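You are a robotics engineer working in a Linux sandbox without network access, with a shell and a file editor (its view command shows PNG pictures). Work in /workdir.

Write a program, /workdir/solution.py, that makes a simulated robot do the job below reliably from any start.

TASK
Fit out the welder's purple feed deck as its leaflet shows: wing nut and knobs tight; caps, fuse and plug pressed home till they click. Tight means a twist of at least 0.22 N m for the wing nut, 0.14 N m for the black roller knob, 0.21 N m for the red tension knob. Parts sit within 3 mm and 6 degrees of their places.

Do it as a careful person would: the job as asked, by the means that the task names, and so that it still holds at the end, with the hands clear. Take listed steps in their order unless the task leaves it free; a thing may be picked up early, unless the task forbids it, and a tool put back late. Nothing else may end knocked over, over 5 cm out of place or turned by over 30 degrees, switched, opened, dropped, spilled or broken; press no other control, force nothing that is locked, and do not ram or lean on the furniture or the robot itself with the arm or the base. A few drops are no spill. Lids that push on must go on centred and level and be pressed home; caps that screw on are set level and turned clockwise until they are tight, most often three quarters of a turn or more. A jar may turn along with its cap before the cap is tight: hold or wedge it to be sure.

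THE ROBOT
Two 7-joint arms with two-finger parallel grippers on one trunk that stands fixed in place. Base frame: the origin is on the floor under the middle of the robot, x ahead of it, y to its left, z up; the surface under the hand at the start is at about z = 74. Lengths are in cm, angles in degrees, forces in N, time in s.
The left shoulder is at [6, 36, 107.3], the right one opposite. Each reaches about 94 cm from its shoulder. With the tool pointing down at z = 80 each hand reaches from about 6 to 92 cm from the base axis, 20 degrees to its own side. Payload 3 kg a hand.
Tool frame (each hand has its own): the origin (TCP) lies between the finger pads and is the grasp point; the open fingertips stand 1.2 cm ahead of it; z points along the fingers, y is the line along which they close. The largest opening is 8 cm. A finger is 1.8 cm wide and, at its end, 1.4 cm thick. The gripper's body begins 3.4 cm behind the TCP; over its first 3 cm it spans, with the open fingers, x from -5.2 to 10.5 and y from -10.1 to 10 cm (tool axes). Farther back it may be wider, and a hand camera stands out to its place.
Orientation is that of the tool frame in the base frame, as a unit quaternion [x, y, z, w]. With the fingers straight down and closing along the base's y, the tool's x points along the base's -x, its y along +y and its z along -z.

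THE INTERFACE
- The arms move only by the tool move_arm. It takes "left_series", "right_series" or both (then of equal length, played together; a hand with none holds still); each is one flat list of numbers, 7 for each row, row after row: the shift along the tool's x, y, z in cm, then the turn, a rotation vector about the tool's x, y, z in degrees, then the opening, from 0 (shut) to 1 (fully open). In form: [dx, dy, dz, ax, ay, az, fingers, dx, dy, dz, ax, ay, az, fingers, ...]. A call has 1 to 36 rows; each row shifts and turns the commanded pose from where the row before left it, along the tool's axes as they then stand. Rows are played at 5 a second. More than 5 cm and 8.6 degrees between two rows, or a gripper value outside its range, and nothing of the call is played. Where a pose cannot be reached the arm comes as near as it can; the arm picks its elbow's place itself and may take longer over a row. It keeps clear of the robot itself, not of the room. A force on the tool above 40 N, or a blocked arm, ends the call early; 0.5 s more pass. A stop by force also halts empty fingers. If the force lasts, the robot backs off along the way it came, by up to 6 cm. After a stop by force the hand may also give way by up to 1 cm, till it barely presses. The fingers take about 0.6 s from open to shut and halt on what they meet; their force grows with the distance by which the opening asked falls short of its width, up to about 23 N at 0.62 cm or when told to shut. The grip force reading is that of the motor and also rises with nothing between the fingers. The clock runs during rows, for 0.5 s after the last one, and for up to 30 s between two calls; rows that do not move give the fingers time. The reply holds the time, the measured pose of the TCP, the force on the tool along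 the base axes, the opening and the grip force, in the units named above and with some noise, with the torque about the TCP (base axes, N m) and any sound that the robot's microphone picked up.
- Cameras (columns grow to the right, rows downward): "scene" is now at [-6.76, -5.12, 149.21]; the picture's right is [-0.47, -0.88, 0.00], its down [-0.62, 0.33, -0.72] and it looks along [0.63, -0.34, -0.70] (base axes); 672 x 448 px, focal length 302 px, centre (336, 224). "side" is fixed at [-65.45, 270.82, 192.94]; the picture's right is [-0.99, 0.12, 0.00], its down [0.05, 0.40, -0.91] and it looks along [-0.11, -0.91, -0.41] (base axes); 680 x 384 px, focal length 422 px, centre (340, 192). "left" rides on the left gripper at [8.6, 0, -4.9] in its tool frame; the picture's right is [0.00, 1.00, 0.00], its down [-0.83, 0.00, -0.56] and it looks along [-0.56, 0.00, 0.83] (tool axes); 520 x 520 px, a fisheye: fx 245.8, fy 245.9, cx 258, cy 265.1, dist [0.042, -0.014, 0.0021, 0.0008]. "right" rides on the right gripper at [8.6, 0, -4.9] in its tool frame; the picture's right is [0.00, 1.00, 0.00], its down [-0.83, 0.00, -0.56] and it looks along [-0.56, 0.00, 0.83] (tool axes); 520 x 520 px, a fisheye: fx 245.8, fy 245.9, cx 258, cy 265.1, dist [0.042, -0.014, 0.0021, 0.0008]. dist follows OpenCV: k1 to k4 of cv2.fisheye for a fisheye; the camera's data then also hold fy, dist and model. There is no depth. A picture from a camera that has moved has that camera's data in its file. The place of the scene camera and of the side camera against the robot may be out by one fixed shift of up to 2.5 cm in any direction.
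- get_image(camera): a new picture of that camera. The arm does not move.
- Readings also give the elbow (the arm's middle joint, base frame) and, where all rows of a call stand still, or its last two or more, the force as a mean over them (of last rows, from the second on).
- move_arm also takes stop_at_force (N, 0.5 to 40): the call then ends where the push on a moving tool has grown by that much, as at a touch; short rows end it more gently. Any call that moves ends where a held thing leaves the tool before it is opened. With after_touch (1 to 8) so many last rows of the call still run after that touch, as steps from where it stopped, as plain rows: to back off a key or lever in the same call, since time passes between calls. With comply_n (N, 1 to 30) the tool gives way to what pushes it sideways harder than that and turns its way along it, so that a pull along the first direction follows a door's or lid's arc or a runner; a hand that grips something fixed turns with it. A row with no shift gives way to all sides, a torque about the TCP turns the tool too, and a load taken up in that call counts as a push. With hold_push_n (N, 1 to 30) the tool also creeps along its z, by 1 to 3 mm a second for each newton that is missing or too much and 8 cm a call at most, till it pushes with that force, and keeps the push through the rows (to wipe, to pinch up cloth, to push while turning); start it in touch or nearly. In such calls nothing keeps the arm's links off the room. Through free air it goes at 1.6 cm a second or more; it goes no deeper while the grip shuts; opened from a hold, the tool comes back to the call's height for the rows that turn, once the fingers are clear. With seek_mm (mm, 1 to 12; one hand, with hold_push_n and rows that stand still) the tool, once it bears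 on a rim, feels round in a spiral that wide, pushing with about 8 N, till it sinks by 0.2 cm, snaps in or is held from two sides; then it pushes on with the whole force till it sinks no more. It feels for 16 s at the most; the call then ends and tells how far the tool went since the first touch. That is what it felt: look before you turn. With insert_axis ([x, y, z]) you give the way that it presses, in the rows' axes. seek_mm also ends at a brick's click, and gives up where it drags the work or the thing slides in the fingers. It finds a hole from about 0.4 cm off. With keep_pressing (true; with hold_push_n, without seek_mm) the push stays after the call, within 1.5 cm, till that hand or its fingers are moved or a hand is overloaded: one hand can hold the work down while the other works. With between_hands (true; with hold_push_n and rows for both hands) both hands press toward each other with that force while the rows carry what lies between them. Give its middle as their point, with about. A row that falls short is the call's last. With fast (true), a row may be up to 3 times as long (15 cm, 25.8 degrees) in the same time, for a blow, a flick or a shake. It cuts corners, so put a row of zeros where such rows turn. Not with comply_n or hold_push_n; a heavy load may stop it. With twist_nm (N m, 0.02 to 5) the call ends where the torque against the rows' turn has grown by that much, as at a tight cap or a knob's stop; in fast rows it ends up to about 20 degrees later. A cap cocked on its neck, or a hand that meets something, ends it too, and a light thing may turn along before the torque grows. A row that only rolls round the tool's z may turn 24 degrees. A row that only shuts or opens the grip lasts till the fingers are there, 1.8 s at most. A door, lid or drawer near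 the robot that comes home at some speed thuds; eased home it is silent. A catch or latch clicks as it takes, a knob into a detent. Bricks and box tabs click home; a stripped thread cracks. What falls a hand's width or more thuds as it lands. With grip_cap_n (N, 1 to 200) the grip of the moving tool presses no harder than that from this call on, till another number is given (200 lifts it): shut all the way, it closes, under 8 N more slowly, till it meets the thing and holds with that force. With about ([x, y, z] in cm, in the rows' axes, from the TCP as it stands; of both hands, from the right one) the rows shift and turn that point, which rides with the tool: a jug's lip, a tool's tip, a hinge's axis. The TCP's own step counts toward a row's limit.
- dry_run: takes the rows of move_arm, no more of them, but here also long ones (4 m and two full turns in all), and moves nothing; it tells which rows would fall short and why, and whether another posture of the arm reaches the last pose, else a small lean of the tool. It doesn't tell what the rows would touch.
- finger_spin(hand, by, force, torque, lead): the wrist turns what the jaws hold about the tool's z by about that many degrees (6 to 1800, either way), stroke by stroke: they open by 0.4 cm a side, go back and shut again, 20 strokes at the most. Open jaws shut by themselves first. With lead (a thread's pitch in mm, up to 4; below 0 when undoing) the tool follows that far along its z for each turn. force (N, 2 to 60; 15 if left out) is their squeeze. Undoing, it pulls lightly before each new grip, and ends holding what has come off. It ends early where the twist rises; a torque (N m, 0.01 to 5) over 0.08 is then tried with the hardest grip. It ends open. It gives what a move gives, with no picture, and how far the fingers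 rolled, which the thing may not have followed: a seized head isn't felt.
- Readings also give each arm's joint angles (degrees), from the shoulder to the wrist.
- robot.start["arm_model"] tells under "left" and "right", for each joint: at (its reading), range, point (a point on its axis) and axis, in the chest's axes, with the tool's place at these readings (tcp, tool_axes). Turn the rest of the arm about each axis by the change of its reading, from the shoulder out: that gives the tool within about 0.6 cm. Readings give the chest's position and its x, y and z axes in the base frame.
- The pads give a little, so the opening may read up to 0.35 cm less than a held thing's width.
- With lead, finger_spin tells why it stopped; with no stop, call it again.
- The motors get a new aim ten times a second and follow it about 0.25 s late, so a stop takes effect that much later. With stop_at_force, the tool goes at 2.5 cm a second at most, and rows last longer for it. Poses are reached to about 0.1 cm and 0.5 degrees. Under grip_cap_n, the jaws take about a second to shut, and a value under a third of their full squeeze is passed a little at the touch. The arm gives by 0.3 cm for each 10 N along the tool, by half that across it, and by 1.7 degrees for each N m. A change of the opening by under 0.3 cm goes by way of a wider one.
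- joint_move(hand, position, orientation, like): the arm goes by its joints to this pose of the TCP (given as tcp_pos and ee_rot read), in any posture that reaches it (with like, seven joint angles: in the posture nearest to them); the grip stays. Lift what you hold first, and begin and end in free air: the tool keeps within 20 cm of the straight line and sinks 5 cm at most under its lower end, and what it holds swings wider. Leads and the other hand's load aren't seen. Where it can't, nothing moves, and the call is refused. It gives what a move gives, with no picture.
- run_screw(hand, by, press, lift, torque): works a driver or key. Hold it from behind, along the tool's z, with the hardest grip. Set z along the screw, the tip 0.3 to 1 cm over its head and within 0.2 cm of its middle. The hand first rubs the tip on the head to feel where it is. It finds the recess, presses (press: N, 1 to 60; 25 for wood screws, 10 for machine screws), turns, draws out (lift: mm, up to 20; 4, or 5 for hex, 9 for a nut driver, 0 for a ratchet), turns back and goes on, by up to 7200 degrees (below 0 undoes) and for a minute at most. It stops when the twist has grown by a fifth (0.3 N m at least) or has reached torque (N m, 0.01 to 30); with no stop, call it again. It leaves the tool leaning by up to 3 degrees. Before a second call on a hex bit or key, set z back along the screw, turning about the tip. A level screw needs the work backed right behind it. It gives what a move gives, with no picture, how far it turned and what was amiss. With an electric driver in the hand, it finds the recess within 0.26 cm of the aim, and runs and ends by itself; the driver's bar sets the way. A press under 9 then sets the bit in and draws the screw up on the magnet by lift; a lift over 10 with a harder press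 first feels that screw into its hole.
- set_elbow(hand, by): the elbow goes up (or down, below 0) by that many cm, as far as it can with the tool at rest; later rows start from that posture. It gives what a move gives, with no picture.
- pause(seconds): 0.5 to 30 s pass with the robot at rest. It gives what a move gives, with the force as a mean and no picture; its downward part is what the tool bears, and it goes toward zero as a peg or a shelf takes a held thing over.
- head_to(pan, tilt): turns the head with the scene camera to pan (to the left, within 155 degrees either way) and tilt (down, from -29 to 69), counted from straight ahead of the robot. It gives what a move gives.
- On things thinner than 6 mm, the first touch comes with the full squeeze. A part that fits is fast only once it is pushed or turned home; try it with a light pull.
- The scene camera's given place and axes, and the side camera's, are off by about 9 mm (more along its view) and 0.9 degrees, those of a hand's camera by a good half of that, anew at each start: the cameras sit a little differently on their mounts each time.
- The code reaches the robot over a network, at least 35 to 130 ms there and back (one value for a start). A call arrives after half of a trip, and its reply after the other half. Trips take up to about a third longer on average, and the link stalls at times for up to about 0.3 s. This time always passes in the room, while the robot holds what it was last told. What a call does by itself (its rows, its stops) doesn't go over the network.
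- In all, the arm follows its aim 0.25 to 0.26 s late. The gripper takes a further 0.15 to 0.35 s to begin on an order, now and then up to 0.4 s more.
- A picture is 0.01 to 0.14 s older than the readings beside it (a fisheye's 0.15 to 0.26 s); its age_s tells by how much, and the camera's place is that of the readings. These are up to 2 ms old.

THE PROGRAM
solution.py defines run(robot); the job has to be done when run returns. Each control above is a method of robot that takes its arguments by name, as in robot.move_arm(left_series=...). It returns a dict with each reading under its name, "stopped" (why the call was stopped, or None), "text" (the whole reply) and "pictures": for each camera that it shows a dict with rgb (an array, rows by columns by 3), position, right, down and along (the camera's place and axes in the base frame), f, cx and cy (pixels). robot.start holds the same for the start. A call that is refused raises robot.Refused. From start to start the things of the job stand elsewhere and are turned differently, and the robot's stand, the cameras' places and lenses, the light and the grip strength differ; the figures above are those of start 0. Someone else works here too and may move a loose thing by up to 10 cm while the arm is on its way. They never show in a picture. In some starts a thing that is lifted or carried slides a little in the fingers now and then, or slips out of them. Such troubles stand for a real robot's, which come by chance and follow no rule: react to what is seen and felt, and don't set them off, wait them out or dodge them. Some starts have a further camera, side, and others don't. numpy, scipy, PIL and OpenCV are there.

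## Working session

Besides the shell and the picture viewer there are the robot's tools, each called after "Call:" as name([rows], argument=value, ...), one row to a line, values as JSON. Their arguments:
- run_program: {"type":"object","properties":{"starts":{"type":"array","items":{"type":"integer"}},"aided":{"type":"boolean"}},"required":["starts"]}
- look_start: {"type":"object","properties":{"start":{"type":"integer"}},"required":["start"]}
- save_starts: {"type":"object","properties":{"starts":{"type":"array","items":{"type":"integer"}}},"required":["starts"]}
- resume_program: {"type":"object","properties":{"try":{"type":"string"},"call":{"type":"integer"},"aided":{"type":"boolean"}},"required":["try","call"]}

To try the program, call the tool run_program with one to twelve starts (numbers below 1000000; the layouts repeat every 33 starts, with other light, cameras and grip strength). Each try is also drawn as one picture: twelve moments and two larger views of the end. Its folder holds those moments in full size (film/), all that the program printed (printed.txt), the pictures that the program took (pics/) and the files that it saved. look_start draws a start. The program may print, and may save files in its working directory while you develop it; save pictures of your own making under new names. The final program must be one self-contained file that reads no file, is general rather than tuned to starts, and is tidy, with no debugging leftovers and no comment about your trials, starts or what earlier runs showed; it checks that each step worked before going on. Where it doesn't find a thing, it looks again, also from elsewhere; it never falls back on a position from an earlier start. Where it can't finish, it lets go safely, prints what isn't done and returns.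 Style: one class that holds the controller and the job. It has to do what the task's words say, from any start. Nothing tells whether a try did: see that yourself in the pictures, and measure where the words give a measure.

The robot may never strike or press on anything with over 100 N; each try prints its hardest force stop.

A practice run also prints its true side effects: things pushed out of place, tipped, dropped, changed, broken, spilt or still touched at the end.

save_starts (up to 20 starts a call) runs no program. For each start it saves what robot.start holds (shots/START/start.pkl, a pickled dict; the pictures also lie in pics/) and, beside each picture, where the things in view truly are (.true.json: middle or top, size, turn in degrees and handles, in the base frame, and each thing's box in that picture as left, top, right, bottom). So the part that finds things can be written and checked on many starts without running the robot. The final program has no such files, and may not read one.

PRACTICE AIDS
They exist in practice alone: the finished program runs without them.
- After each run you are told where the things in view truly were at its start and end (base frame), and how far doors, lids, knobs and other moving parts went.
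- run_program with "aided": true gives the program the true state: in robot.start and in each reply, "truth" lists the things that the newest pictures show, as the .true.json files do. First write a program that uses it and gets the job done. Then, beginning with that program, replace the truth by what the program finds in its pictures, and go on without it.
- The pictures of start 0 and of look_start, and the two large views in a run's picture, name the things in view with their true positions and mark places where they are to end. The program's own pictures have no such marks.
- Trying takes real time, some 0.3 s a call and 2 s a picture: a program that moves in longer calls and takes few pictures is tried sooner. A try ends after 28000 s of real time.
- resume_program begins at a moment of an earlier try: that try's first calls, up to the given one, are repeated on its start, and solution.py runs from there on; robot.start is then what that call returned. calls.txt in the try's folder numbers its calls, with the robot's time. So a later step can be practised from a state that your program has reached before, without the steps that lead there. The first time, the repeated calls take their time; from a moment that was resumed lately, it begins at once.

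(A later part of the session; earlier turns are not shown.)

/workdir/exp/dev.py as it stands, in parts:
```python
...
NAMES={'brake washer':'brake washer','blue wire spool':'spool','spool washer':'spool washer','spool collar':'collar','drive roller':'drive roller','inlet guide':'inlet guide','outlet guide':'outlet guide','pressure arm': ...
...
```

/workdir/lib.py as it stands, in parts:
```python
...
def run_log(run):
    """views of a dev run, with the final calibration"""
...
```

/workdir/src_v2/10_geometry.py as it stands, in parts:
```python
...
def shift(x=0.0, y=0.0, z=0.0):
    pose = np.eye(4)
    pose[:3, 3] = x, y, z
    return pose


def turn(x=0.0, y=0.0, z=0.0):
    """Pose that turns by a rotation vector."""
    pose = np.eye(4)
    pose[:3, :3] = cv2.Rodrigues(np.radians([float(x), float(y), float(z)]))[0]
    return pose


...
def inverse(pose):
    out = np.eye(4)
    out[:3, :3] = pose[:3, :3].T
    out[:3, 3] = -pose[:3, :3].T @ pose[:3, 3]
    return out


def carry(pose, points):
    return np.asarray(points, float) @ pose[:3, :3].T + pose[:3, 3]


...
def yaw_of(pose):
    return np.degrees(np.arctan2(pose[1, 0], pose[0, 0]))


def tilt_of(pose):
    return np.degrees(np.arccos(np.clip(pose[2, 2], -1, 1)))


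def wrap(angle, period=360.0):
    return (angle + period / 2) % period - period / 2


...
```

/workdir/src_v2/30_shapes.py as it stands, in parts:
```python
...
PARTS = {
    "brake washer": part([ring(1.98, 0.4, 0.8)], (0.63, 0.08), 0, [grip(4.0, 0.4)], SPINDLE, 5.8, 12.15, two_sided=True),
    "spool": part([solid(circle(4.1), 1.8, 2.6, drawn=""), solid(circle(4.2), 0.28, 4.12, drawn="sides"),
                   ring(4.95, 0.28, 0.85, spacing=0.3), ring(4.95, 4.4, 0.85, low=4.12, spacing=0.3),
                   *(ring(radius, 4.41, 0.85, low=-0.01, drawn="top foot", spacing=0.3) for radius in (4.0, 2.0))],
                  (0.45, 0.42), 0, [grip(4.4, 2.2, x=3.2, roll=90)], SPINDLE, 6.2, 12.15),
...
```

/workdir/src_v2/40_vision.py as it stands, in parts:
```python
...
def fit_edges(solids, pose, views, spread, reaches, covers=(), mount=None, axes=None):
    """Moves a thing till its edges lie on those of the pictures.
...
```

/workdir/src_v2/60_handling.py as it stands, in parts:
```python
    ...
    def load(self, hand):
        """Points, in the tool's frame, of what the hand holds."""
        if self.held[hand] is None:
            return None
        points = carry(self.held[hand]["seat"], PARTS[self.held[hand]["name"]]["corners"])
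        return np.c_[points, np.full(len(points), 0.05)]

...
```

```bash
cd /workdir && cat > t58.py <<'E'
# in-hand fits: constrained against free, with truth
from lib import *
BACK={v:k for k,v in NAMES.items()}
def seen_in_hand(held,view,spread,start):
    axes=view['tool']
    if abs(axes[2,1])<.7: axes=shift(*axes[:3,3])@turn(z=np.degrees(np.arctan2(-axes[0,1],axes[1,1])))
    pose,share=fit_edges(PARTS[held['name']]['solids'],view['tool']@start,[view],spread,(10,6,4,3,2,1.5),axes=axes)
    return inverse(view['tool'])@pose,share
R=[]; k,m=map(int,sys.argv[1:3])
for run in sorted(os.listdir('data'))[k::m]:
    if not run.startswith('0'): continue
    V,L=run_log(run); prev=None
    for v in V:
        h=v['held']
        if not h: prev=None; continue
        second=prev is not None and prev['held']['name']==h['name']; prev=v
        if not second or 'seen' not in h: continue
        name=h['name']; spec=PARTS[name]; t=v['truth'][BACK[name]]
        def miss(seen):
            p=v['tool']@seen; return np.array(t['centre'])-carry(p,spec['middle']), (wrap(t['yaw']-yaw_of(p),spec['period']) if spec['period'] else 0), tilt_of(p), t['tilt']
        usual=[.3,.1,.3,1,0,1] if name=='spool' else [.01,.01,.4,.2,.7,0]
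        wide=[.4,.1,.4,1,0,1] if name=='spool' else [.3,.03,.4,.5,6,6*bool(spec['period'])]
        t0=time.time()
        a=seen_in_hand(h,v,usual,h['seen']); bs=[seen_in_hand(h,v,wide,shift(z=s)@h['seen']) for s in np.arange(0,.7+.4*spec['radius'],.6)]
        b=max(bs,key=lambda b:b[1])
        R.append(dict(run=run,time=v['time'],name=name,prior=miss(h['seen']),a=(miss(a[0]),a[1]),b=(miss(b[0]),b[1]),bs=[(miss(x[0]),x[1]) for x in bs],dt=time.time()-t0))
pickle.dump(R,open(f'v/t58_{k}.pkl','wb'))
E
(python3 t58.py 0 2 & python3 t58.py 1 2; wait); cat > s58.py <<'E'
import pickle,numpy as np
np.set_printoptions(precision=2,suppress=True,linewidth=200)
R=sum((pickle.load(open(f'v/t58_{k}.pkl','rb')) for k in (0,1)),[]); print(len(R),np.mean([r['dt'] for r in R]))
n=np.linalg.norm
for r in R:
    if r['b'][1]>max(.42,r['a'][1]+.1) or n(r['a'][0][0])>.3:
        print(r['run'],r['time'],r['name'],'prior %.2f %.0f'%(n(r['prior'][0]),r['prior'][1]),'| a %.2f sh %.2f'%(n(r['a'][0][0]),r['a'][1]),'| b %.2f yaw %.0f sh %.2f tilt %.0f/%.0f'%(n(r['b'][0][0]),r['b'][0][1],r['b'][1],*r['b'][0][2:]))
for name in ('drive roller','pressure arm'):
    print(name,' '.join('%.0f>%.0f(%.2f)'%(r['prior'][1],r['bs'][0][0][1],r['bs'][0][1]) for r in R if r['name']==name))
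E
python3 s58.py
```

```text
445 0.0741093373030759
027_start14 345.5 wing nut prior 0.10 0 | a 0.12 sh 0.49 | b 0.09 yaw 0 sh 0.74 tilt 1/1
027_start14 745.2 inlet guide prior 0.07 -0 | a 0.07 sh 0.68 | b 0.06 yaw 1 sh 0.86 tilt 2/0
027_start16 360.9 wing nut prior 0.27 -1 | a 0.27 sh 0.45 | b 0.38 yaw -1 sh 0.62 tilt 3/1
027_start16 599.6 black knob prior 0.07 0 | a 0.09 sh 0.47 | b 0.21 yaw 0 sh 0.61 tilt 2/0
027_start16 750.7 inlet guide prior 0.09 0 | a 0.10 sh 0.31 | b 0.19 yaw -5 sh 0.47 tilt 2/0
027_start16 784.7 outlet guide prior 0.07 0 | a 0.04 sh 0.62 | b 0.12 yaw -1 sh 0.79 tilt 2/0
027_start16 864.0 idler bearing prior 0.03 0 | a 0.11 sh 0.67 | b 0.21 yaw 0 sh 0.78 tilt 2/1
027_start16 949.5 green cap prior 0.04 0 | a 0.06 sh 0.57 | b 0.14 yaw 0 sh 0.89 tilt 2/0
027_start16 1029.6 red knob prior 0.06 0 | a 0.06 sh 0.70 | b 0.12 yaw 0 sh 0.82 tilt 2/0
027_start16 1240.6 fuse prior 0.15 1 | a 0.19 sh 0.71 | b 0.13 yaw 2 sh 0.83 tilt 9/0
027_start19 383.6 wing nut prior 0.17 -1 | a 0.19 sh 0.23 | b 0.22 yaw 4 sh 0.44 tilt 0/0
029_start20 324.5 collar prior 0.03 0 | a 0.04 sh 0.77 | b 0.24 yaw 0 sh 0.98 tilt 1/0
029_start20 406.2 wing nut prior 0.05 0 | a 0.07 sh 0.54 | b 0.28 yaw 0 sh 0.73 tilt 1/0
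029_start20 563.0 drive roller prior 0.04 0 | a 0.11 sh 0.56 | b 0.10 yaw -0 sh 0.79 tilt 2/1
029_start20 748.6 inlet guide prior 0.09 0 | a 0.09 sh 0.60 | b 0.25 yaw 2 sh 0.82 tilt 2/0
029_start20 807.3 outlet guide prior 0.07 1 | a 0.10 sh 0.67 | b 0.10 yaw 1 sh 0.79 tilt 3/0
029_start20 881.0 pressure arm prior 0.07 -1 | a 0.03 sh 0.72 | b 0.11 yaw 0 sh 0.90 tilt 0/0
029_start20 947.1 green cap prior 0.14 0 | a 0.11 sh 0.53 | b 0.25 yaw 0 sh 0.79 tilt 4/0
029_start20 991.4 yellow cap prior 0.12 0 | a 0.24 sh 0.65 | b 0.17 yaw 0 sh 0.91 tilt 6/1
029_start20 1041.4 red knob prior 0.04 0 | a 0.07 sh 0.60 | b 0.09 yaw 0 sh 0.74 tilt 2/0
029_start20 1203.5 fuse prior 0.05 1 | a 0.16 sh 0.73 | b 0.13 yaw 1 sh 0.90 tilt 3/0
029_start20 1254.5 plug prior 0.09 -0 | a 0.24 sh 0.40 | b 0.35 yaw -2 sh 0.79 tilt 1/0
029_start22 188.6 brake washer prior 0.04 0 | a 0.06 sh 0.72 | b 0.07 yaw 0 sh 0.84 tilt 1/0
029_start22 415.8 wing nut prior 0.12 0 | a 0.13 sh 0.46 | b 0.15 yaw -0 sh 0.66 tilt 1/0
029_start22 584.7 drive roller prior 0.09 0 | a 0.12 sh 0.72 | b 0.12 yaw 0 sh 0.84 tilt 2/0
029_start22 627.5 black knob prior 0.10 0 | a 0.08 sh 0.48 | b 0.10 yaw 0 sh 0.59 tilt 2/0
029_start22 789.3 inlet guide prior 0.09 -1 | a 0.16 sh 0.75 | b 0.09 yaw -0 sh 0.86 tilt 0/0
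029_start22 825.9 outlet guide prior 0.09 -0 | a 0.13 sh 0.32 | b 0.12 yaw -2 sh 0.79 tilt 3/0
029_start24 425.5 collar prior 0.08 0 | a 0.08 sh 0.67 | b 0.20 yaw 0 sh 0.77 tilt 2/1
029_start24 459.5 wing nut prior 0.09 0 | a 0.09 sh 0.54 | b 0.27 yaw -1 sh 0.73 tilt 0/0
029_start24 639.2 drive roller prior 0.06 0 | a 0.08 sh 0.73 | b 0.22 yaw -1 sh 0.86 tilt 2/0
029_start24 1009.5 inlet guide prior 0.06 -0 | a 0.05 sh 0.68 | b 0.05 yaw -0 sh 0.80 tilt 2/0
029_start24 1053.8 inlet guide prior 0.07 -0 | a 0.08 sh 0.48 | b 0.08 yaw 0 sh 0.73 tilt 2/0
029_start24 1094.4 outlet guide prior 0.04 0 | a 0.03 sh 0.72 | b 0.15 yaw -0 sh 0.82 tilt 5/1
029_start24 1130.4 pressure arm prior 0.14 -0 | a 0.14 sh 0.68 | b 0.09 yaw 0 sh 0.89 tilt 5/3
029_start24 1205.3 green cap prior 0.04 0 | a 0.05 sh 0.63 | b 0.48 yaw 0 sh 0.75 tilt 3/0
029_start24 1294.5 red knob prior 0.09 0 | a 0.08 sh 0.63 | b 0.08 yaw 0 sh 0.77 tilt 2/0
031_start0 215.6 brake washer prior 0.07 0 | a 0.07 sh 0.52 | b 0.12 yaw 0 sh 0.70 tilt 1/0
031_start0 498.0 drive roller prior 0.05 -0 | a 0.06 sh 0.43 | b 0.25 yaw 1 sh 0.74 tilt 3/0
031_start0 581.5 black knob prior 0.02 0 | a 0.03 sh 0.52 | b 0.17 yaw 0 sh 0.65 tilt 3/0
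031_start0 763.9 inlet guide prior 0.10 -0 | a 0.18 sh 0.48 | b 0.13 yaw 1 sh 0.72 tilt 3/0
031_start0 801.3 outlet guide prior 0.08 -0 | a 0.07 sh 0.70 | b 0.13 yaw 1 sh 0.84 tilt 2/0
031_start0 865.8 pressure arm prior 0.04 -0 | a 0.02 sh 0.64 | b 0.05 yaw 0 sh 0.80 tilt 1/0
031_start0 971.5 green cap prior 0.10 0 | a 0.10 sh 0.53 | b 0.19 yaw 0 sh 0.68 tilt 5/0
031_start0 1017.8 yellow cap prior 0.04 0 | a 0.04 sh 0.48 | b 0.23 yaw 0 sh 0.76 tilt 6/0
031_start0 1098.2 red knob prior 0.02 0 | a 0.02 sh 0.60 | b 0.04 yaw 0 sh 0.74 tilt 2/0
031_start0 1394.9 fuse prior 0.11 -0 | a 0.13 sh 0.36 | b 0.11 yaw 2 sh 0.66 tilt 16/163
031_start0 1475.6 fuse prior 0.15 1 | a 0.19 sh 0.52 | b 0.07 yaw 2 sh 0.77 tilt 100/100
031_start26 223.9 brake washer prior 0.08 0 | a 0.14 sh 0.68 | b 0.15 yaw 0 sh 0.85 tilt 1/0
031_start26 382.1 spool washer prior 0.15 0 | a 0.14 sh 0.64 | b 0.32 yaw 0 sh 0.76 tilt 1/1
031_start26 503.2 wing nut prior 0.09 0 | a 0.11 sh 0.50 | b 0.12 yaw 0 sh 0.62 tilt 0/1
031_start26 724.8 drive roller prior 0.10 1 | a 0.10 sh 0.66 | b 0.30 yaw -0 sh 0.83 tilt 2/0
031_start26 810.1 black knob prior 0.05 0 | a 0.06 sh 0.42 | b 0.25 yaw 0 sh 0.65 tilt 3/0
031_start26 1021.1 inlet guide prior 0.04 -0 | a 0.19 sh 0.57 | b 0.05 yaw 1 sh 0.84 tilt 1/0
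031_start26 1063.4 outlet guide prior 0.11 1 | a 0.15 sh 0.36 | b 0.24 yaw -1 sh 0.74 tilt 1/0
031_start26 1104.3 pressure arm prior 0.12 0 | a 0.12 sh 0.62 | b 0.06 yaw -0 sh 0.79 tilt 4/4
031_start26 1228.7 green cap prior 0.09 0 | a 0.13 sh 0.52 | b 0.42 yaw 0 sh 0.71 tilt 6/0
031_start28 166.0 brake washer prior 0.01 0 | a 0.04 sh 0.56 | b 0.05 yaw 0 sh 0.80 tilt 0/1
031_start28 335.5 spool washer prior 0.09 0 | a 0.09 sh 0.64 | b 0.21 yaw 0 sh 0.76 tilt 2/1
031_start28 693.2 black knob prior 0.09 0 | a 0.11 sh 0.52 | b 0.12 yaw 0 sh 0.65 tilt 2/0
031_start28 888.7 inlet guide prior 0.10 -0 | a 0.09 sh 0.54 | b 0.25 yaw 1 sh 0.72 tilt 2/1
031_start28 1271.8 green cap prior 0.07 0 | a 0.13 sh 0.45 | b 0.16 yaw 0 sh 0.64 tilt 5/1
031_start28 1340.2 yellow cap prior 0.04 0 | a 0.18 sh 0.68 | b 0.25 yaw 0 sh 0.85 tilt 6/0
031_start31 995.7 drive roller prior 0.08 -0 | a 0.09 sh 0.65 | b 0.21 yaw 0 sh 0.82 tilt 2/0
031_start31 1476.9 inlet guide prior 0.08 -0 | a 0.11 sh 0.61 | b 0.12 yaw 0 sh 0.82 tilt 2/1
031_start31 1543.4 outlet guide prior 0.15 0 | a 0.21 sh 0.63 | b 0.27 yaw -0 sh 0.74 tilt 4/0
032_start10 179.2 brake washer prior 0.06 0 | a 0.09 sh 0.45 | b 0.17 yaw 0 sh 0.74 tilt 1/0
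032_start10 707.8 inlet guide prior 0.27 -0 | a 0.27 sh 0.29 | b 0.20 yaw -1 sh 0.64 tilt 2/0
032_start10 757.0 outlet guide prior 0.06 0 | a 0.09 sh 0.58 | b 0.10 yaw 1 sh 0.79 tilt 2/0
032_start10 852.6 green cap prior 0.11 0 | a 0.08 sh 0.59 | b 0.52 yaw 0 sh 0.91 tilt 3/0
032_start10 899.2 yellow cap prior 0.05 0 | a 0.07 sh 0.67 | b 0.09 yaw 0 sh 0.88 tilt 1/0
032_start10 995.6 red knob prior 0.10 0 | a 0.12 sh 0.41 | b 0.14 yaw 0 sh 0.68 tilt 3/1
032_start10 1156.1 fuse prior 0.20 0 | a 0.15 sh 0.41 | b 0.23 yaw 2 sh 0.56 tilt 0/0
032_start10 1213.2 plug prior 0.96 -1 | a 1.01 sh 0.31 | b 0.27 yaw -2 sh 0.91 tilt 4/1
032_start12 330.3 collar prior 0.10 0 | a 0.10 sh 0.66 | b 0.22 yaw 0 sh 0.76 tilt 2/0
032_start12 368.6 wing nut prior 0.09 0 | a 0.07 sh 0.33 | b 0.03 yaw 0 sh 0.78 tilt 0/0
032_start12 541.0 drive roller prior 0.09 0 | a 0.11 sh 0.63 | b 0.18 yaw -1 sh 0.81 tilt 1/0
032_start12 723.7 inlet guide prior 0.06 0 | a 0.05 sh 0.71 | b 0.20 yaw 1 sh 0.81 tilt 5/0
032_start12 783.7 inlet guide prior 0.05 -0 | a 0.07 sh 0.66 | b 0.20 yaw -1 sh 0.84 tilt 2/0
032_start12 822.6 outlet guide prior 0.06 -1 | a 0.14 sh 0.54 | b 0.08 yaw 0 sh 0.66 tilt 4/0
032_start12 895.4 outlet guide prior 0.13 -0 | a 0.16 sh 0.55 | b 0.13 yaw -2 sh 0.78 tilt 4/0
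032_start12 962.1 idler bearing prior 0.09 0 | a 0.07 sh 0.60 | b 0.23 yaw 0 sh 0.79 tilt 1/0
032_start12 1006.5 green cap prior 0.08 0 | a 0.18 sh 0.70 | b 0.09 yaw 0 sh 0.88 tilt 3/0
032_start12 1260.3 fuse prior 0.07 -1 | a 0.12 sh 0.29 | b 0.16 yaw -2 sh 0.71 tilt 4/0
032_start3 178.4 brake washer prior 0.09 0 | a 0.07 sh 0.63 | b 0.04 yaw 0 sh 0.86 tilt 2/1
032_start3 226.6 spool prior 0.19 0 | a 0.19 sh 0.43 | b 0.21 yaw 0 sh 0.59 tilt 1/0
032_start3 368.5 wing nut prior 0.06 0 | a 0.14 sh 0.59 | b 0.26 yaw 1 sh 0.83 tilt 1/1
032_start3 416.6 wing nut prior 0.06 1 | a 0.07 sh 0.51 | b 0.25 yaw -0 sh 0.61 tilt 1/0
032_start3 631.2 black knob prior 0.09 0 | a 0.08 sh 0.47 | b 0.26 yaw 0 sh 0.69 tilt 3/0
032_start3 778.4 inlet guide prior 0.10 -0 | a 0.08 sh 0.29 | b 0.12 yaw 2 sh 0.89 tilt 1/0
032_start3 827.7 outlet guide prior 0.06 0 | a 0.08 sh 0.45 | b 0.29 yaw -1 sh 0.76 tilt 3/2
032_start3 887.6 outlet guide prior 0.08 -1 | a 0.08 sh 0.25 | b 0.03 yaw 2 sh 0.79 tilt 2/0
032_start3 1002.0 green cap prior 0.07 0 | a 0.10 sh 0.48 | b 0.55 yaw 0 sh 0.97 tilt 4/0
032_start3 1043.5 yellow cap prior 0.09 0 | a 0.17 sh 0.40 | b 0.06 yaw 0 sh 0.80 tilt 4/0
032_start3 1089.8 red knob prior 0.18 0 | a 0.18 sh 0.64 | b 0.04 yaw 0 sh 0.77 tilt 1/0
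032_start3 1139.5 red knob prior 0.09 0 | a 0.11 sh 0.48 | b 0.13 yaw 0 sh 0.76 tilt 2/0
032_start3 1304.0 fuse prior 0.05 -1 | a 0.11 sh 0.65 | b 0.11 yaw 0 sh 0.84 tilt 2/0
032_start6 358.9 wing nut prior 0.33 -2 | a 0.13 sh 0.31 | b 0.19 yaw -4 sh 0.46 tilt 5/7
032_start6 406.8 wing nut prior 0.05 1 | a 0.07 sh 0.50 | b 0.07 yaw 0 sh 0.67 tilt 0/1
032_start6 598.3 black knob prior 0.02 0 | a 0.03 sh 0.75 | b 0.09 yaw 0 sh 0.88 tilt 0/0
032_start6 645.1 black knob prior 0.07 0 | a 0.12 sh 0.49 | b 0.19 yaw 0 sh 0.60 tilt 3/0
032_start6 785.9 inlet guide prior 0.10 -0 | a 0.09 sh 0.37 | b 0.12 yaw 2 sh 0.84 tilt 2/0
032_start6 826.0 outlet guide prior 0.06 -0 | a 0.07 sh 0.68 | b 0.21 yaw -1 sh 0.80 tilt 2/1
032_start6 902.6 pressure arm prior 0.05 -0 | a 0.02 sh 0.73 | b 0.04 yaw -0 sh 0.83 tilt 3/2
032_start6 933.9 idler bearing prior 0.12 0 | a 0.12 sh 0.53 | b 0.20 yaw 0 sh 0.68 tilt 1/0
032_start6 975.7 green cap prior 0.05 0 | a 0.11 sh 0.48 | b 0.36 yaw 0 sh 0.67 tilt 1/0
032_start6 1273.5 plug prior 0.03 0 | a 0.03 sh 0.58 | b 0.08 yaw -1 sh 0.81 tilt 1/0
032_start8 221.3 spool prior 1.95 0 | a 1.89 sh 0.28 | b 0.08 yaw 0 sh 0.66 tilt 1/1
032_start8 383.3 spool washer prior 0.02 0 | a 0.02 sh 0.63 | b 0.18 yaw 0 sh 0.73 tilt 1/1
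032_start8 508.1 wing nut prior 0.07 0 | a 0.05 sh 0.31 | b 0.12 yaw 0 sh 0.71 tilt 0/1
032_start8 814.2 drive roller prior 0.06 -9 | a 0.09 sh 0.57 | b 0.24 yaw -9 sh 0.81 tilt 0/2
032_start8 1132.6 inlet guide prior 0.10 -0 | a 0.09 sh 0.49 | b 0.21 yaw 1 sh 0.81 tilt 2/0
032_start8 1170.6 outlet guide prior 0.10 1 | a 0.10 sh 0.28 | b 0.07 yaw 2 sh 0.86 tilt 2/0
032_start8 1380.9 red knob prior 0.05 0 | a 0.04 sh 0.46 | b 0.06 yaw 0 sh 0.70 tilt 2/0
027_start15 145.2 brake washer prior 0.04 0 | a 0.08 sh 0.69 | b 0.21 yaw 0 sh 0.82 tilt 0/0
027_start15 488.3 drive roller prior 0.15 0 | a 0.14 sh 0.65 | b 0.27 yaw -1 sh 0.84 tilt 1/0
027_start15 698.9 inlet guide prior 0.07 0 | a 0.09 sh 0.40 | b 0.28 yaw -2 sh 0.66 tilt 2/1
027_start15 895.2 inlet guide prior 0.06 -1 | a 0.04 sh 0.59 | b 0.17 yaw -2 sh 0.70 tilt 3/1
027_start15 943.6 outlet guide prior 0.09 -0 | a 0.09 sh 0.32 | b 0.23 yaw -0 sh 0.73 tilt 0/0
027_start15 994.4 outlet guide prior 0.11 -0 | a 0.09 sh 0.21 | b 0.13 yaw -3 sh 0.88 tilt 2/1
027_start15 1158.1 outlet guide prior 0.04 -4 | a 0.04 sh 0.57 | b 0.19 yaw -2 sh 0.81 tilt 2/0
027_start15 1206.5 outlet guide prior 0.05 -1 | a 0.14 sh 0.37 | b 0.09 yaw -3 sh 0.78 tilt 3/1
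027_start17 378.0 wing nut prior 0.10 0 | a 0.11 sh 0.39 | b 0.21 yaw 0 sh 0.60 tilt 0/0
027_start17 554.6 drive roller prior 0.09 1 | a 0.04 sh 0.64 | b 0.21 yaw 1 sh 0.80 tilt 1/0
027_start17 591.4 black knob prior 0.03 0 | a 0.05 sh 0.47 | b 0.13 yaw 0 sh 0.62 tilt 2/0
027_start17 753.1 inlet guide prior 0.09 -0 | a 0.14 sh 0.40 | b 0.26 yaw -2 sh 0.82 tilt 2/1
027_start17 954.2 yellow cap prior 0.08 0 | a 0.14 sh 0.62 | b 0.26 yaw 0 sh 0.80 tilt 5/0
027_start17 1264.0 plug prior 0.16 0 | a 0.16 sh 0.61 | b 0.05 yaw -0 sh 0.72 tilt 2/0
027_start5 288.5 spool washer prior 0.09 0 | a 0.09 sh 0.42 | b 0.17 yaw 0 sh 0.58 tilt 2/1
027_start5 325.9 collar prior 0.10 0 | a 0.09 sh 0.57 | b 0.19 yaw 0 sh 0.70 tilt 2/0
027_start5 517.9 drive roller prior 0.09 0 | a 0.08 sh 0.59 | b 0.22 yaw 2 sh 0.72 tilt 2/1
027_start5 551.9 black knob prior 0.07 0 | a 0.07 sh 0.43 | b 0.26 yaw 0 sh 0.67 tilt 3/0
027_start5 721.9 inlet guide prior 0.10 -0 | a 0.09 sh 0.57 | b 0.16 yaw 0 sh 0.70 tilt 2/0
027_start5 775.6 outlet guide prior 0.05 -0 | a 0.03 sh 0.52 | b 0.08 yaw -3 sh 0.84 tilt 1/0
027_start5 900.2 green cap prior 0.08 0 | a 0.09 sh 0.62 | b 0.62 yaw 0 sh 1.00 tilt 4/0
027_start5 946.6 yellow cap prior 0.05 0 | a 0.14 sh 0.64 | b 0.30 yaw 0 sh 0.81 tilt 5/1
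027_start5 989.6 red knob prior 0.05 0 | a 0.04 sh 0.60 | b 0.01 yaw 0 sh 0.71 tilt 1/0
029_start21 398.9 wing nut prior 0.12 0 | a 0.10 sh 0.46 | b 0.16 yaw -0 sh 0.62 tilt 1/0
029_start21 611.5 black knob prior 0.04 0 | a 0.05 sh 0.44 | b 0.21 yaw 0 sh 0.67 tilt 3/0
029_start21 772.1 inlet guide prior 0.11 1 | a 0.13 sh 0.67 | b 0.17 yaw -1 sh 0.82 tilt 2/0
029_start21 844.0 outlet guide prior 0.11 -0 | a 0.12 sh 0.65 | b 0.08 yaw -2 sh 0.84 tilt 2/0
029_start21 882.4 pressure arm prior 0.07 -0 | a 0.07 sh 0.70 | b 0.11 yaw -0 sh 0.83 tilt 1/0
029_start21 925.1 idler bearing prior 0.25 0 | a 0.23 sh 0.71 | b 0.49 yaw 0 sh 0.91 tilt 3/1
029_start21 1005.4 green cap prior 0.10 0 | a 0.06 sh 0.48 | b 0.55 yaw 0 sh 0.84 tilt 4/0
029_start21 1255.5 fuse prior 0.08 -0 | a 0.09 sh 0.43 | b 0.16 yaw 2 sh 0.80 tilt 7/1
029_start21 1314.4 plug prior 0.03 0 | a 0.03 sh 0.45 | b 0.15 yaw -0 sh 0.62 tilt 2/1
029_start23 409.0 wing nut prior 0.07 0 | a 0.09 sh 0.56 | b 0.20 yaw -0 sh 0.66 tilt 1/0
029_start23 768.7 inlet guide prior 0.06 -0 | a 0.04 sh 0.70 | b 0.07 yaw -0 sh 0.90 tilt 2/0
029_start23 804.9 outlet guide prior 0.12 -0 | a 0.13 sh 0.31 | b 0.07 yaw 1 sh 0.79 tilt 3/1
029_start23 838.8 pressure arm prior 0.09 -0 | a 0.10 sh 0.66 | b 0.06 yaw -1 sh 0.89 tilt 1/0
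029_start25 177.6 brake washer prior 0.06 0 | a 0.10 sh 0.54 | b 0.24 yaw 0 sh 0.64 tilt 1/0
029_start25 415.8 wing nut prior 0.05 0 | a 0.07 sh 0.27 | b 0.20 yaw 0 sh 0.63 tilt 0/0
029_start25 795.0 inlet guide prior 0.09 -0 | a 0.11 sh 0.63 | b 0.24 yaw 1 sh 0.90 tilt 2/0
029_start25 849.6 outlet guide prior 0.09 0 | a 0.10 sh 0.60 | b 0.14 yaw 1 sh 0.71 tilt 3/1
029_start25 920.1 idler bearing prior 0.08 0 | a 0.10 sh 0.60 | b 0.23 yaw 0 sh 0.71 tilt 2/0
029_start25 956.7 green cap prior 0.09 0 | a 0.10 sh 0.39 | b 0.06 yaw 0 sh 0.66 tilt 4/0
029_start25 1057.5 red knob prior 0.05 0 | a 0.02 sh 0.57 | b 0.02 yaw 0 sh 0.72 tilt 2/0
029_start25 1224.5 fuse prior 0.08 -0 | a 0.07 sh 0.49 | b 0.16 yaw 2 sh 0.77 tilt 2/2
031_start1 586.7 black knob prior 0.05 0 | a 0.06 sh 0.55 | b 0.19 yaw 0 sh 0.65 tilt 2/1
031_start1 991.3 idler bearing prior 0.02 0 | a 0.02 sh 0.60 | b 0.14 yaw 0 sh 0.72 tilt 2/1
031_start1 1194.4 green cap prior 0.15 0 | a 0.16 sh 0.73 | b 0.19 yaw 0 sh 1.00 tilt 6/169
031_start1 1339.3 green cap prior 0.07 0 | a 0.17 sh 0.75 | b 0.25 yaw 0 sh 0.94 tilt 95/97
031_start1 1547.8 green cap prior 0.25 0 | a 0.23 sh 0.71 | b 0.10 yaw 0 sh 0.93 tilt 6/170
031_start27 479.8 collar prior 0.15 0 | a 0.15 sh 0.67 | b 0.31 yaw 0 sh 0.77 tilt 2/0
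031_start27 766.0 drive roller prior 0.09 -2 | a 0.09 sh 0.70 | b 0.31 yaw -1 sh 0.82 tilt 2/180
031_start27 807.5 black knob prior 0.05 0 | a 0.05 sh 0.50 | b 0.53 yaw 0 sh 0.66 tilt 1/1
031_start27 1079.7 inlet guide prior 0.26 0 | a 0.53 sh 0.50 | b 0.05 yaw 0 sh 0.83 tilt 7/8
031_start27 1160.1 inlet guide prior 0.20 0 | a 0.15 sh 0.78 | b 0.13 yaw 0 sh 0.89 tilt 8/8
031_start27 1271.0 inlet guide prior 0.03 0 | a 0.02 sh 0.64 | b 0.14 yaw -1 sh 0.83 tilt 2/0
031_start27 1363.1 outlet guide prior 0.04 -0 | a 0.02 sh 0.59 | b 0.16 yaw -2 sh 0.77 tilt 3/1
031_start27 1463.6 pressure arm prior 0.13 -1 | a 0.13 sh 0.66 | b 0.10 yaw 0 sh 0.87 tilt 1/1
031_start27 1501.0 idler bearing prior 0.11 0 | a 0.12 sh 0.54 | b 0.24 yaw 0 sh 0.69 tilt 2/0
031_start30 177.6 brake washer prior 0.09 0 | a 0.09 sh 0.31 | b 0.33 yaw 0 sh 0.53 tilt 1/1
031_start30 345.1 spool washer prior 0.06 0 | a 0.06 sh 0.62 | b 0.31 yaw 0 sh 0.80 tilt 1/0
031_start30 841.9 drive roller prior 0.10 -1 | a 0.12 sh 0.57 | b 0.23 yaw -2 sh 0.75 tilt 2/0
031_start30 878.7 black knob prior 0.07 0 | a 0.06 sh 0.58 | b 0.04 yaw 0 sh 0.80 tilt 2/0
031_start30 1117.8 inlet guide prior 0.04 -0 | a 0.10 sh 0.48 | b 0.41 yaw -1 sh 0.80 tilt 84/78
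031_start30 1195.5 inlet guide prior 0.05 -0 | a 0.16 sh 0.59 | b 0.05 yaw 0 sh 0.92 tilt 7/7
031_start30 1268.3 inlet guide prior 0.09 -0 | a 0.88 sh 0.33 | b 0.19 yaw 0 sh 0.92 tilt 9/12
031_start30 1340.6 inlet guide prior 0.24 -0 | a 0.57 sh 0.47 | b 0.10 yaw 0 sh 0.76 tilt 8/8
031_start30 1413.1 inlet guide prior 0.11 -0 | a 0.39 sh 0.67 | b 0.17 yaw -1 sh 0.90 tilt 0/1
031_start30 1456.0 inlet guide prior 0.07 -0 | a 0.18 sh 0.43 | b 0.17 yaw 2 sh 0.70 tilt 1/0
031_start30 1546.7 outlet guide prior 0.06 1 | a 0.11 sh 0.48 | b 0.11 yaw -0 sh 0.71 tilt 2/1
031_start32 177.9 brake washer prior 0.03 0 | a 0.07 sh 0.69 | b 0.12 yaw 0 sh 0.80 tilt 1/0
031_start32 404.8 wing nut prior 0.09 0 | a 0.08 sh 0.74 | b 0.05 yaw 1 sh 0.84 tilt 0/1
031_start32 461.6 wing nut prior 0.07 -0 | a 0.08 sh 0.43 | b 0.15 yaw -0 sh 0.68 tilt 0/0
031_start32 702.1 black knob prior 0.09 0 | a 0.08 sh 0.53 | b 0.23 yaw 0 sh 0.67 tilt 3/0
031_start32 1042.9 inlet guide prior 0.16 0 | a 0.13 sh 0.50 | b 0.13 yaw 0 sh 0.91 tilt 6/7
031_start32 1208.0 outlet guide prior 0.48 0 | a 0.54 sh 0.70 | b 0.77 yaw 0 sh 0.89 tilt 4/0
031_start32 1277.5 outlet guide prior 0.52 -0 | a 0.45 sh 0.32 | b 0.36 yaw -3 sh 0.71 tilt 0/6
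031_start32 1484.9 green cap prior 0.10 0 | a 0.15 sh 0.52 | b 0.08 yaw 0 sh 0.68 tilt 5/0
032_start11 287.7 spool washer prior 0.04 0 | a 0.06 sh 0.51 | b 0.17 yaw 0 sh 0.70 tilt 0/0
032_start11 326.6 collar prior 0.04 0 | a 0.04 sh 0.69 | b 0.04 yaw 0 sh 0.79 tilt 1/0
032_start11 549.9 drive roller prior 0.05 -2 | a 0.13 sh 0.55 | b 0.10 yaw -0 sh 0.72 tilt 2/0
032_start11 769.5 inlet guide prior 0.10 -0 | a 0.10 sh 0.31 | b 0.16 yaw -2 sh 0.55 tilt 1/0
032_start11 814.2 outlet guide prior 0.06 -0 | a 0.20 sh 0.30 | b 0.18 yaw 6 sh 0.68 tilt 3/0
032_start11 864.5 outlet guide prior 0.03 0 | a 0.06 sh 0.68 | b 0.14 yaw 1 sh 0.84 tilt 2/1
032_start11 974.2 green cap prior 0.11 0 | a 0.11 sh 0.38 | b 0.18 yaw 0 sh 0.53 tilt 2/0
032_start11 1077.1 red knob prior 0.07 0 | a 0.12 sh 0.53 | b 0.07 yaw 0 sh 0.78 tilt 2/0
032_start11 1309.0 fuse prior 0.13 0 | a 0.21 sh 0.43 | b 0.11 yaw -1 sh 0.71 tilt 2/0
032_start11 1366.5 plug prior 0.12 0 | a 0.09 sh 0.43 | b 0.07 yaw -1 sh 0.64 tilt 2/0
032_start2 379.9 wing nut prior 0.09 -1 | a 0.07 sh 0.54 | b 0.14 yaw 0 sh 0.66 tilt 0/0
032_start2 533.8 drive roller prior 0.06 1 | a 0.04 sh 0.66 | b 0.29 yaw 1 sh 0.82 tilt 1/0
032_start2 605.2 black knob prior 0.09 0 | a 0.10 sh 0.62 | b 0.18 yaw 0 sh 0.76 tilt 2/0
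032_start2 783.4 inlet guide prior 0.07 -0 | a 0.07 sh 0.33 | b 0.22 yaw 2 sh 0.87 tilt 1/0
032_start2 936.5 outlet guide prior 0.13 -0 | a 0.15 sh 0.21 | b 0.08 yaw 0 sh 0.86 tilt 2/3
032_start2 988.5 outlet guide prior 0.18 0 | a 0.10 sh 0.32 | b 0.03 yaw 3 sh 0.84 tilt 4/2
032_start2 1136.5 green cap prior 0.06 0 | a 0.09 sh 0.61 | b 0.28 yaw 0 sh 0.79 tilt 5/0
032_start2 1179.8 yellow cap prior 0.12 0 | a 0.11 sh 0.54 | b 0.29 yaw 0 sh 0.81 tilt 5/1
032_start2 1223.1 red knob prior 0.08 0 | a 0.06 sh 0.64 | b 0.07 yaw 0 sh 0.84 tilt 2/0
032_start2 1393.2 fuse prior 0.29 0 | a 0.13 sh 0.61 | b 0.15 yaw 2 sh 0.86 tilt 1/0
032_start2 1431.7 plug prior 0.06 1 | a 0.07 sh 0.61 | b 0.12 yaw -0 sh 0.72 tilt 1/1
032_start4 310.0 spool washer prior 0.06 0 | a 0.06 sh 0.53 | b 0.29 yaw 0 sh 0.72 tilt 1/0
032_start4 383.1 wing nut prior 0.03 -1 | a 0.03 sh 0.64 | b 0.03 yaw 1 sh 0.77 tilt 1/1
032_start4 593.7 drive roller prior 0.03 -2 | a 0.02 sh 0.56 | b 0.23 yaw -2 sh 0.81 tilt 2/0
032_start4 634.8 black knob prior 0.03 0 | a 0.04 sh 0.56 | b 0.19 yaw 0 sh 0.69 tilt 2/0
032_start4 784.9 inlet guide prior 0.12 0 | a 0.17 sh 0.15 | b 0.21 yaw -2 sh 0.62 tilt 0/0
032_start4 830.0 outlet guide prior 0.06 1 | a 0.05 sh 0.39 | b 0.21 yaw 2 sh 0.84 tilt 2/0
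032_start4 877.2 pressure arm prior 0.10 -1 | a 0.10 sh 0.69 | b 0.12 yaw -0 sh 0.89 tilt 0/0
032_start4 1002.4 green cap prior 0.15 0 | a 0.16 sh 0.35 | b 0.10 yaw 0 sh 0.68 tilt 5/0
032_start4 1044.9 yellow cap prior 0.06 0 | a 0.20 sh 0.50 | b 0.32 yaw 0 sh 0.81 tilt 1/0
032_start4 1086.9 red knob prior 0.11 0 | a 0.10 sh 0.52 | b 0.10 yaw 0 sh 0.67 tilt 1/0
032_start4 1304.3 plug prior 0.09 -0 | a 0.09 sh 0.45 | b 0.06 yaw -1 sh 0.60 tilt 2/0
032_start7 271.8 spool washer prior 0.05 0 | a 0.05 sh 0.59 | b 0.22 yaw 0 sh 0.71 tilt 1/1
032_start7 769.1 inlet guide prior 0.10 -1 | a 0.08 sh 0.36 | b 0.14 yaw 2 sh 0.87 tilt 1/1
032_start7 897.1 outlet guide prior 0.04 0 | a 0.06 sh 0.22 | b 0.11 yaw 2 sh 0.78 tilt 2/0
032_start7 944.9 pressure arm prior 0.08 -0 | a 0.07 sh 0.75 | b 0.06 yaw -1 sh 0.92 tilt 1/0
032_start7 1076.9 yellow cap prior 0.13 0 | a 0.14 sh 0.71 | b 0.10 yaw 0 sh 0.90 tilt 2/0
032_start7 1141.0 yellow cap prior 0.06 0 | a 0.06 sh 0.62 | b 0.25 yaw 0 sh 0.88 tilt 6/0
032_start7 1185.4 red knob prior 0.04 0 | a 0.09 sh 0.54 | b 0.21 yaw 0 sh 0.73 tilt 2/0
032_start7 1329.1 red knob prior 0.34 0 | a 0.16 sh 0.59 | b 0.03 yaw 0 sh 0.84 tilt 2/2
032_start7 1380.6 red knob prior 0.05 0 | a 0.13 sh 0.62 | b 0.13 yaw 0 sh 0.76 tilt 2/0
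032_start9 167.9 brake washer prior 0.07 0 | a 0.06 sh 0.63 | b 0.23 yaw 0 sh 0.75 tilt 2/0
032_start9 280.6 spool washer prior 0.07 0 | a 0.09 sh 0.59 | b 0.23 yaw 0 sh 0.76 tilt 1/1
032_start9 347.2 wing nut prior 0.19 -1 | a 0.20 sh 0.50 | b 0.19 yaw 0 sh 0.71 tilt 1/1
032_start9 511.6 drive roller prior 0.08 -0 | a 0.09 sh 0.66 | b 0.26 yaw 1 sh 0.79 tilt 1/0
032_start9 698.8 inlet guide prior 0.05 -1 | a 0.07 sh 0.64 | b 0.04 yaw -1 sh 0.81 tilt 2/0
032_start9 950.1 yellow cap prior 0.09 0 | a 0.08 sh 0.44 | b 0.19 yaw 0 sh 0.80 tilt 5/0
032_start9 994.0 red knob prior 0.04 0 | a 0.05 sh 0.59 | b 0.10 yaw 0 sh 0.76 tilt 2/0
032_start9 1192.2 plug prior 0.06 -1 | a 0.07 sh 0.51 | b 0.13 yaw -0 sh 0.67 tilt 3/0
drive roller -0>0(0.67) -0>-2(0.82) 0>-0(0.79) 0>0(0.84) 0>-1(0.86) -0>1(0.74) 1>-0(0.83) 1>-1(0.78) -0>0(0.82) -0>-2(0.81) 0>-1(0.81) 0>-1(0.82) -1>-1(0.86) -6>-3(0.62) -9>-9(0.81) 0>-0(0.78) 0>-1(0.84) 1>1(0.80) 0>2(0.72) 3>3(0.75) 0>1(0.78) -1>-0(0.85) 0>-1(0.61) -2>-1(0.82) -1>-2(0.75) -0>-1(0.78) -2>-0(0.72) 1>1(0.82) -2>-2(0.81) -0>-1(0.70) -0>1(0.79)
pressure arm -0>-0(0.73) -1>0(0.90) -0>0(0.89) -0>0(0.80) 0>-0(0.79) 0>-0(0.80) -0>-0(0.86) 1>0(0.72) -0>-0(0.86) -0>-0(0.83) 0>-0(0.65) 0>0(0.87) 0>-0(0.83) 0>0(0.78) -0>-0(0.83) -0>-1(0.89) -0>-0(0.85) 1>0(0.87) -1>0(0.87) 0>-0(0.88) 0>0(0.76) -0>-0(0.90) -1>-0(0.89) -0>-1(0.80) -0>-1(0.92) 0>-0(0.78)
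```

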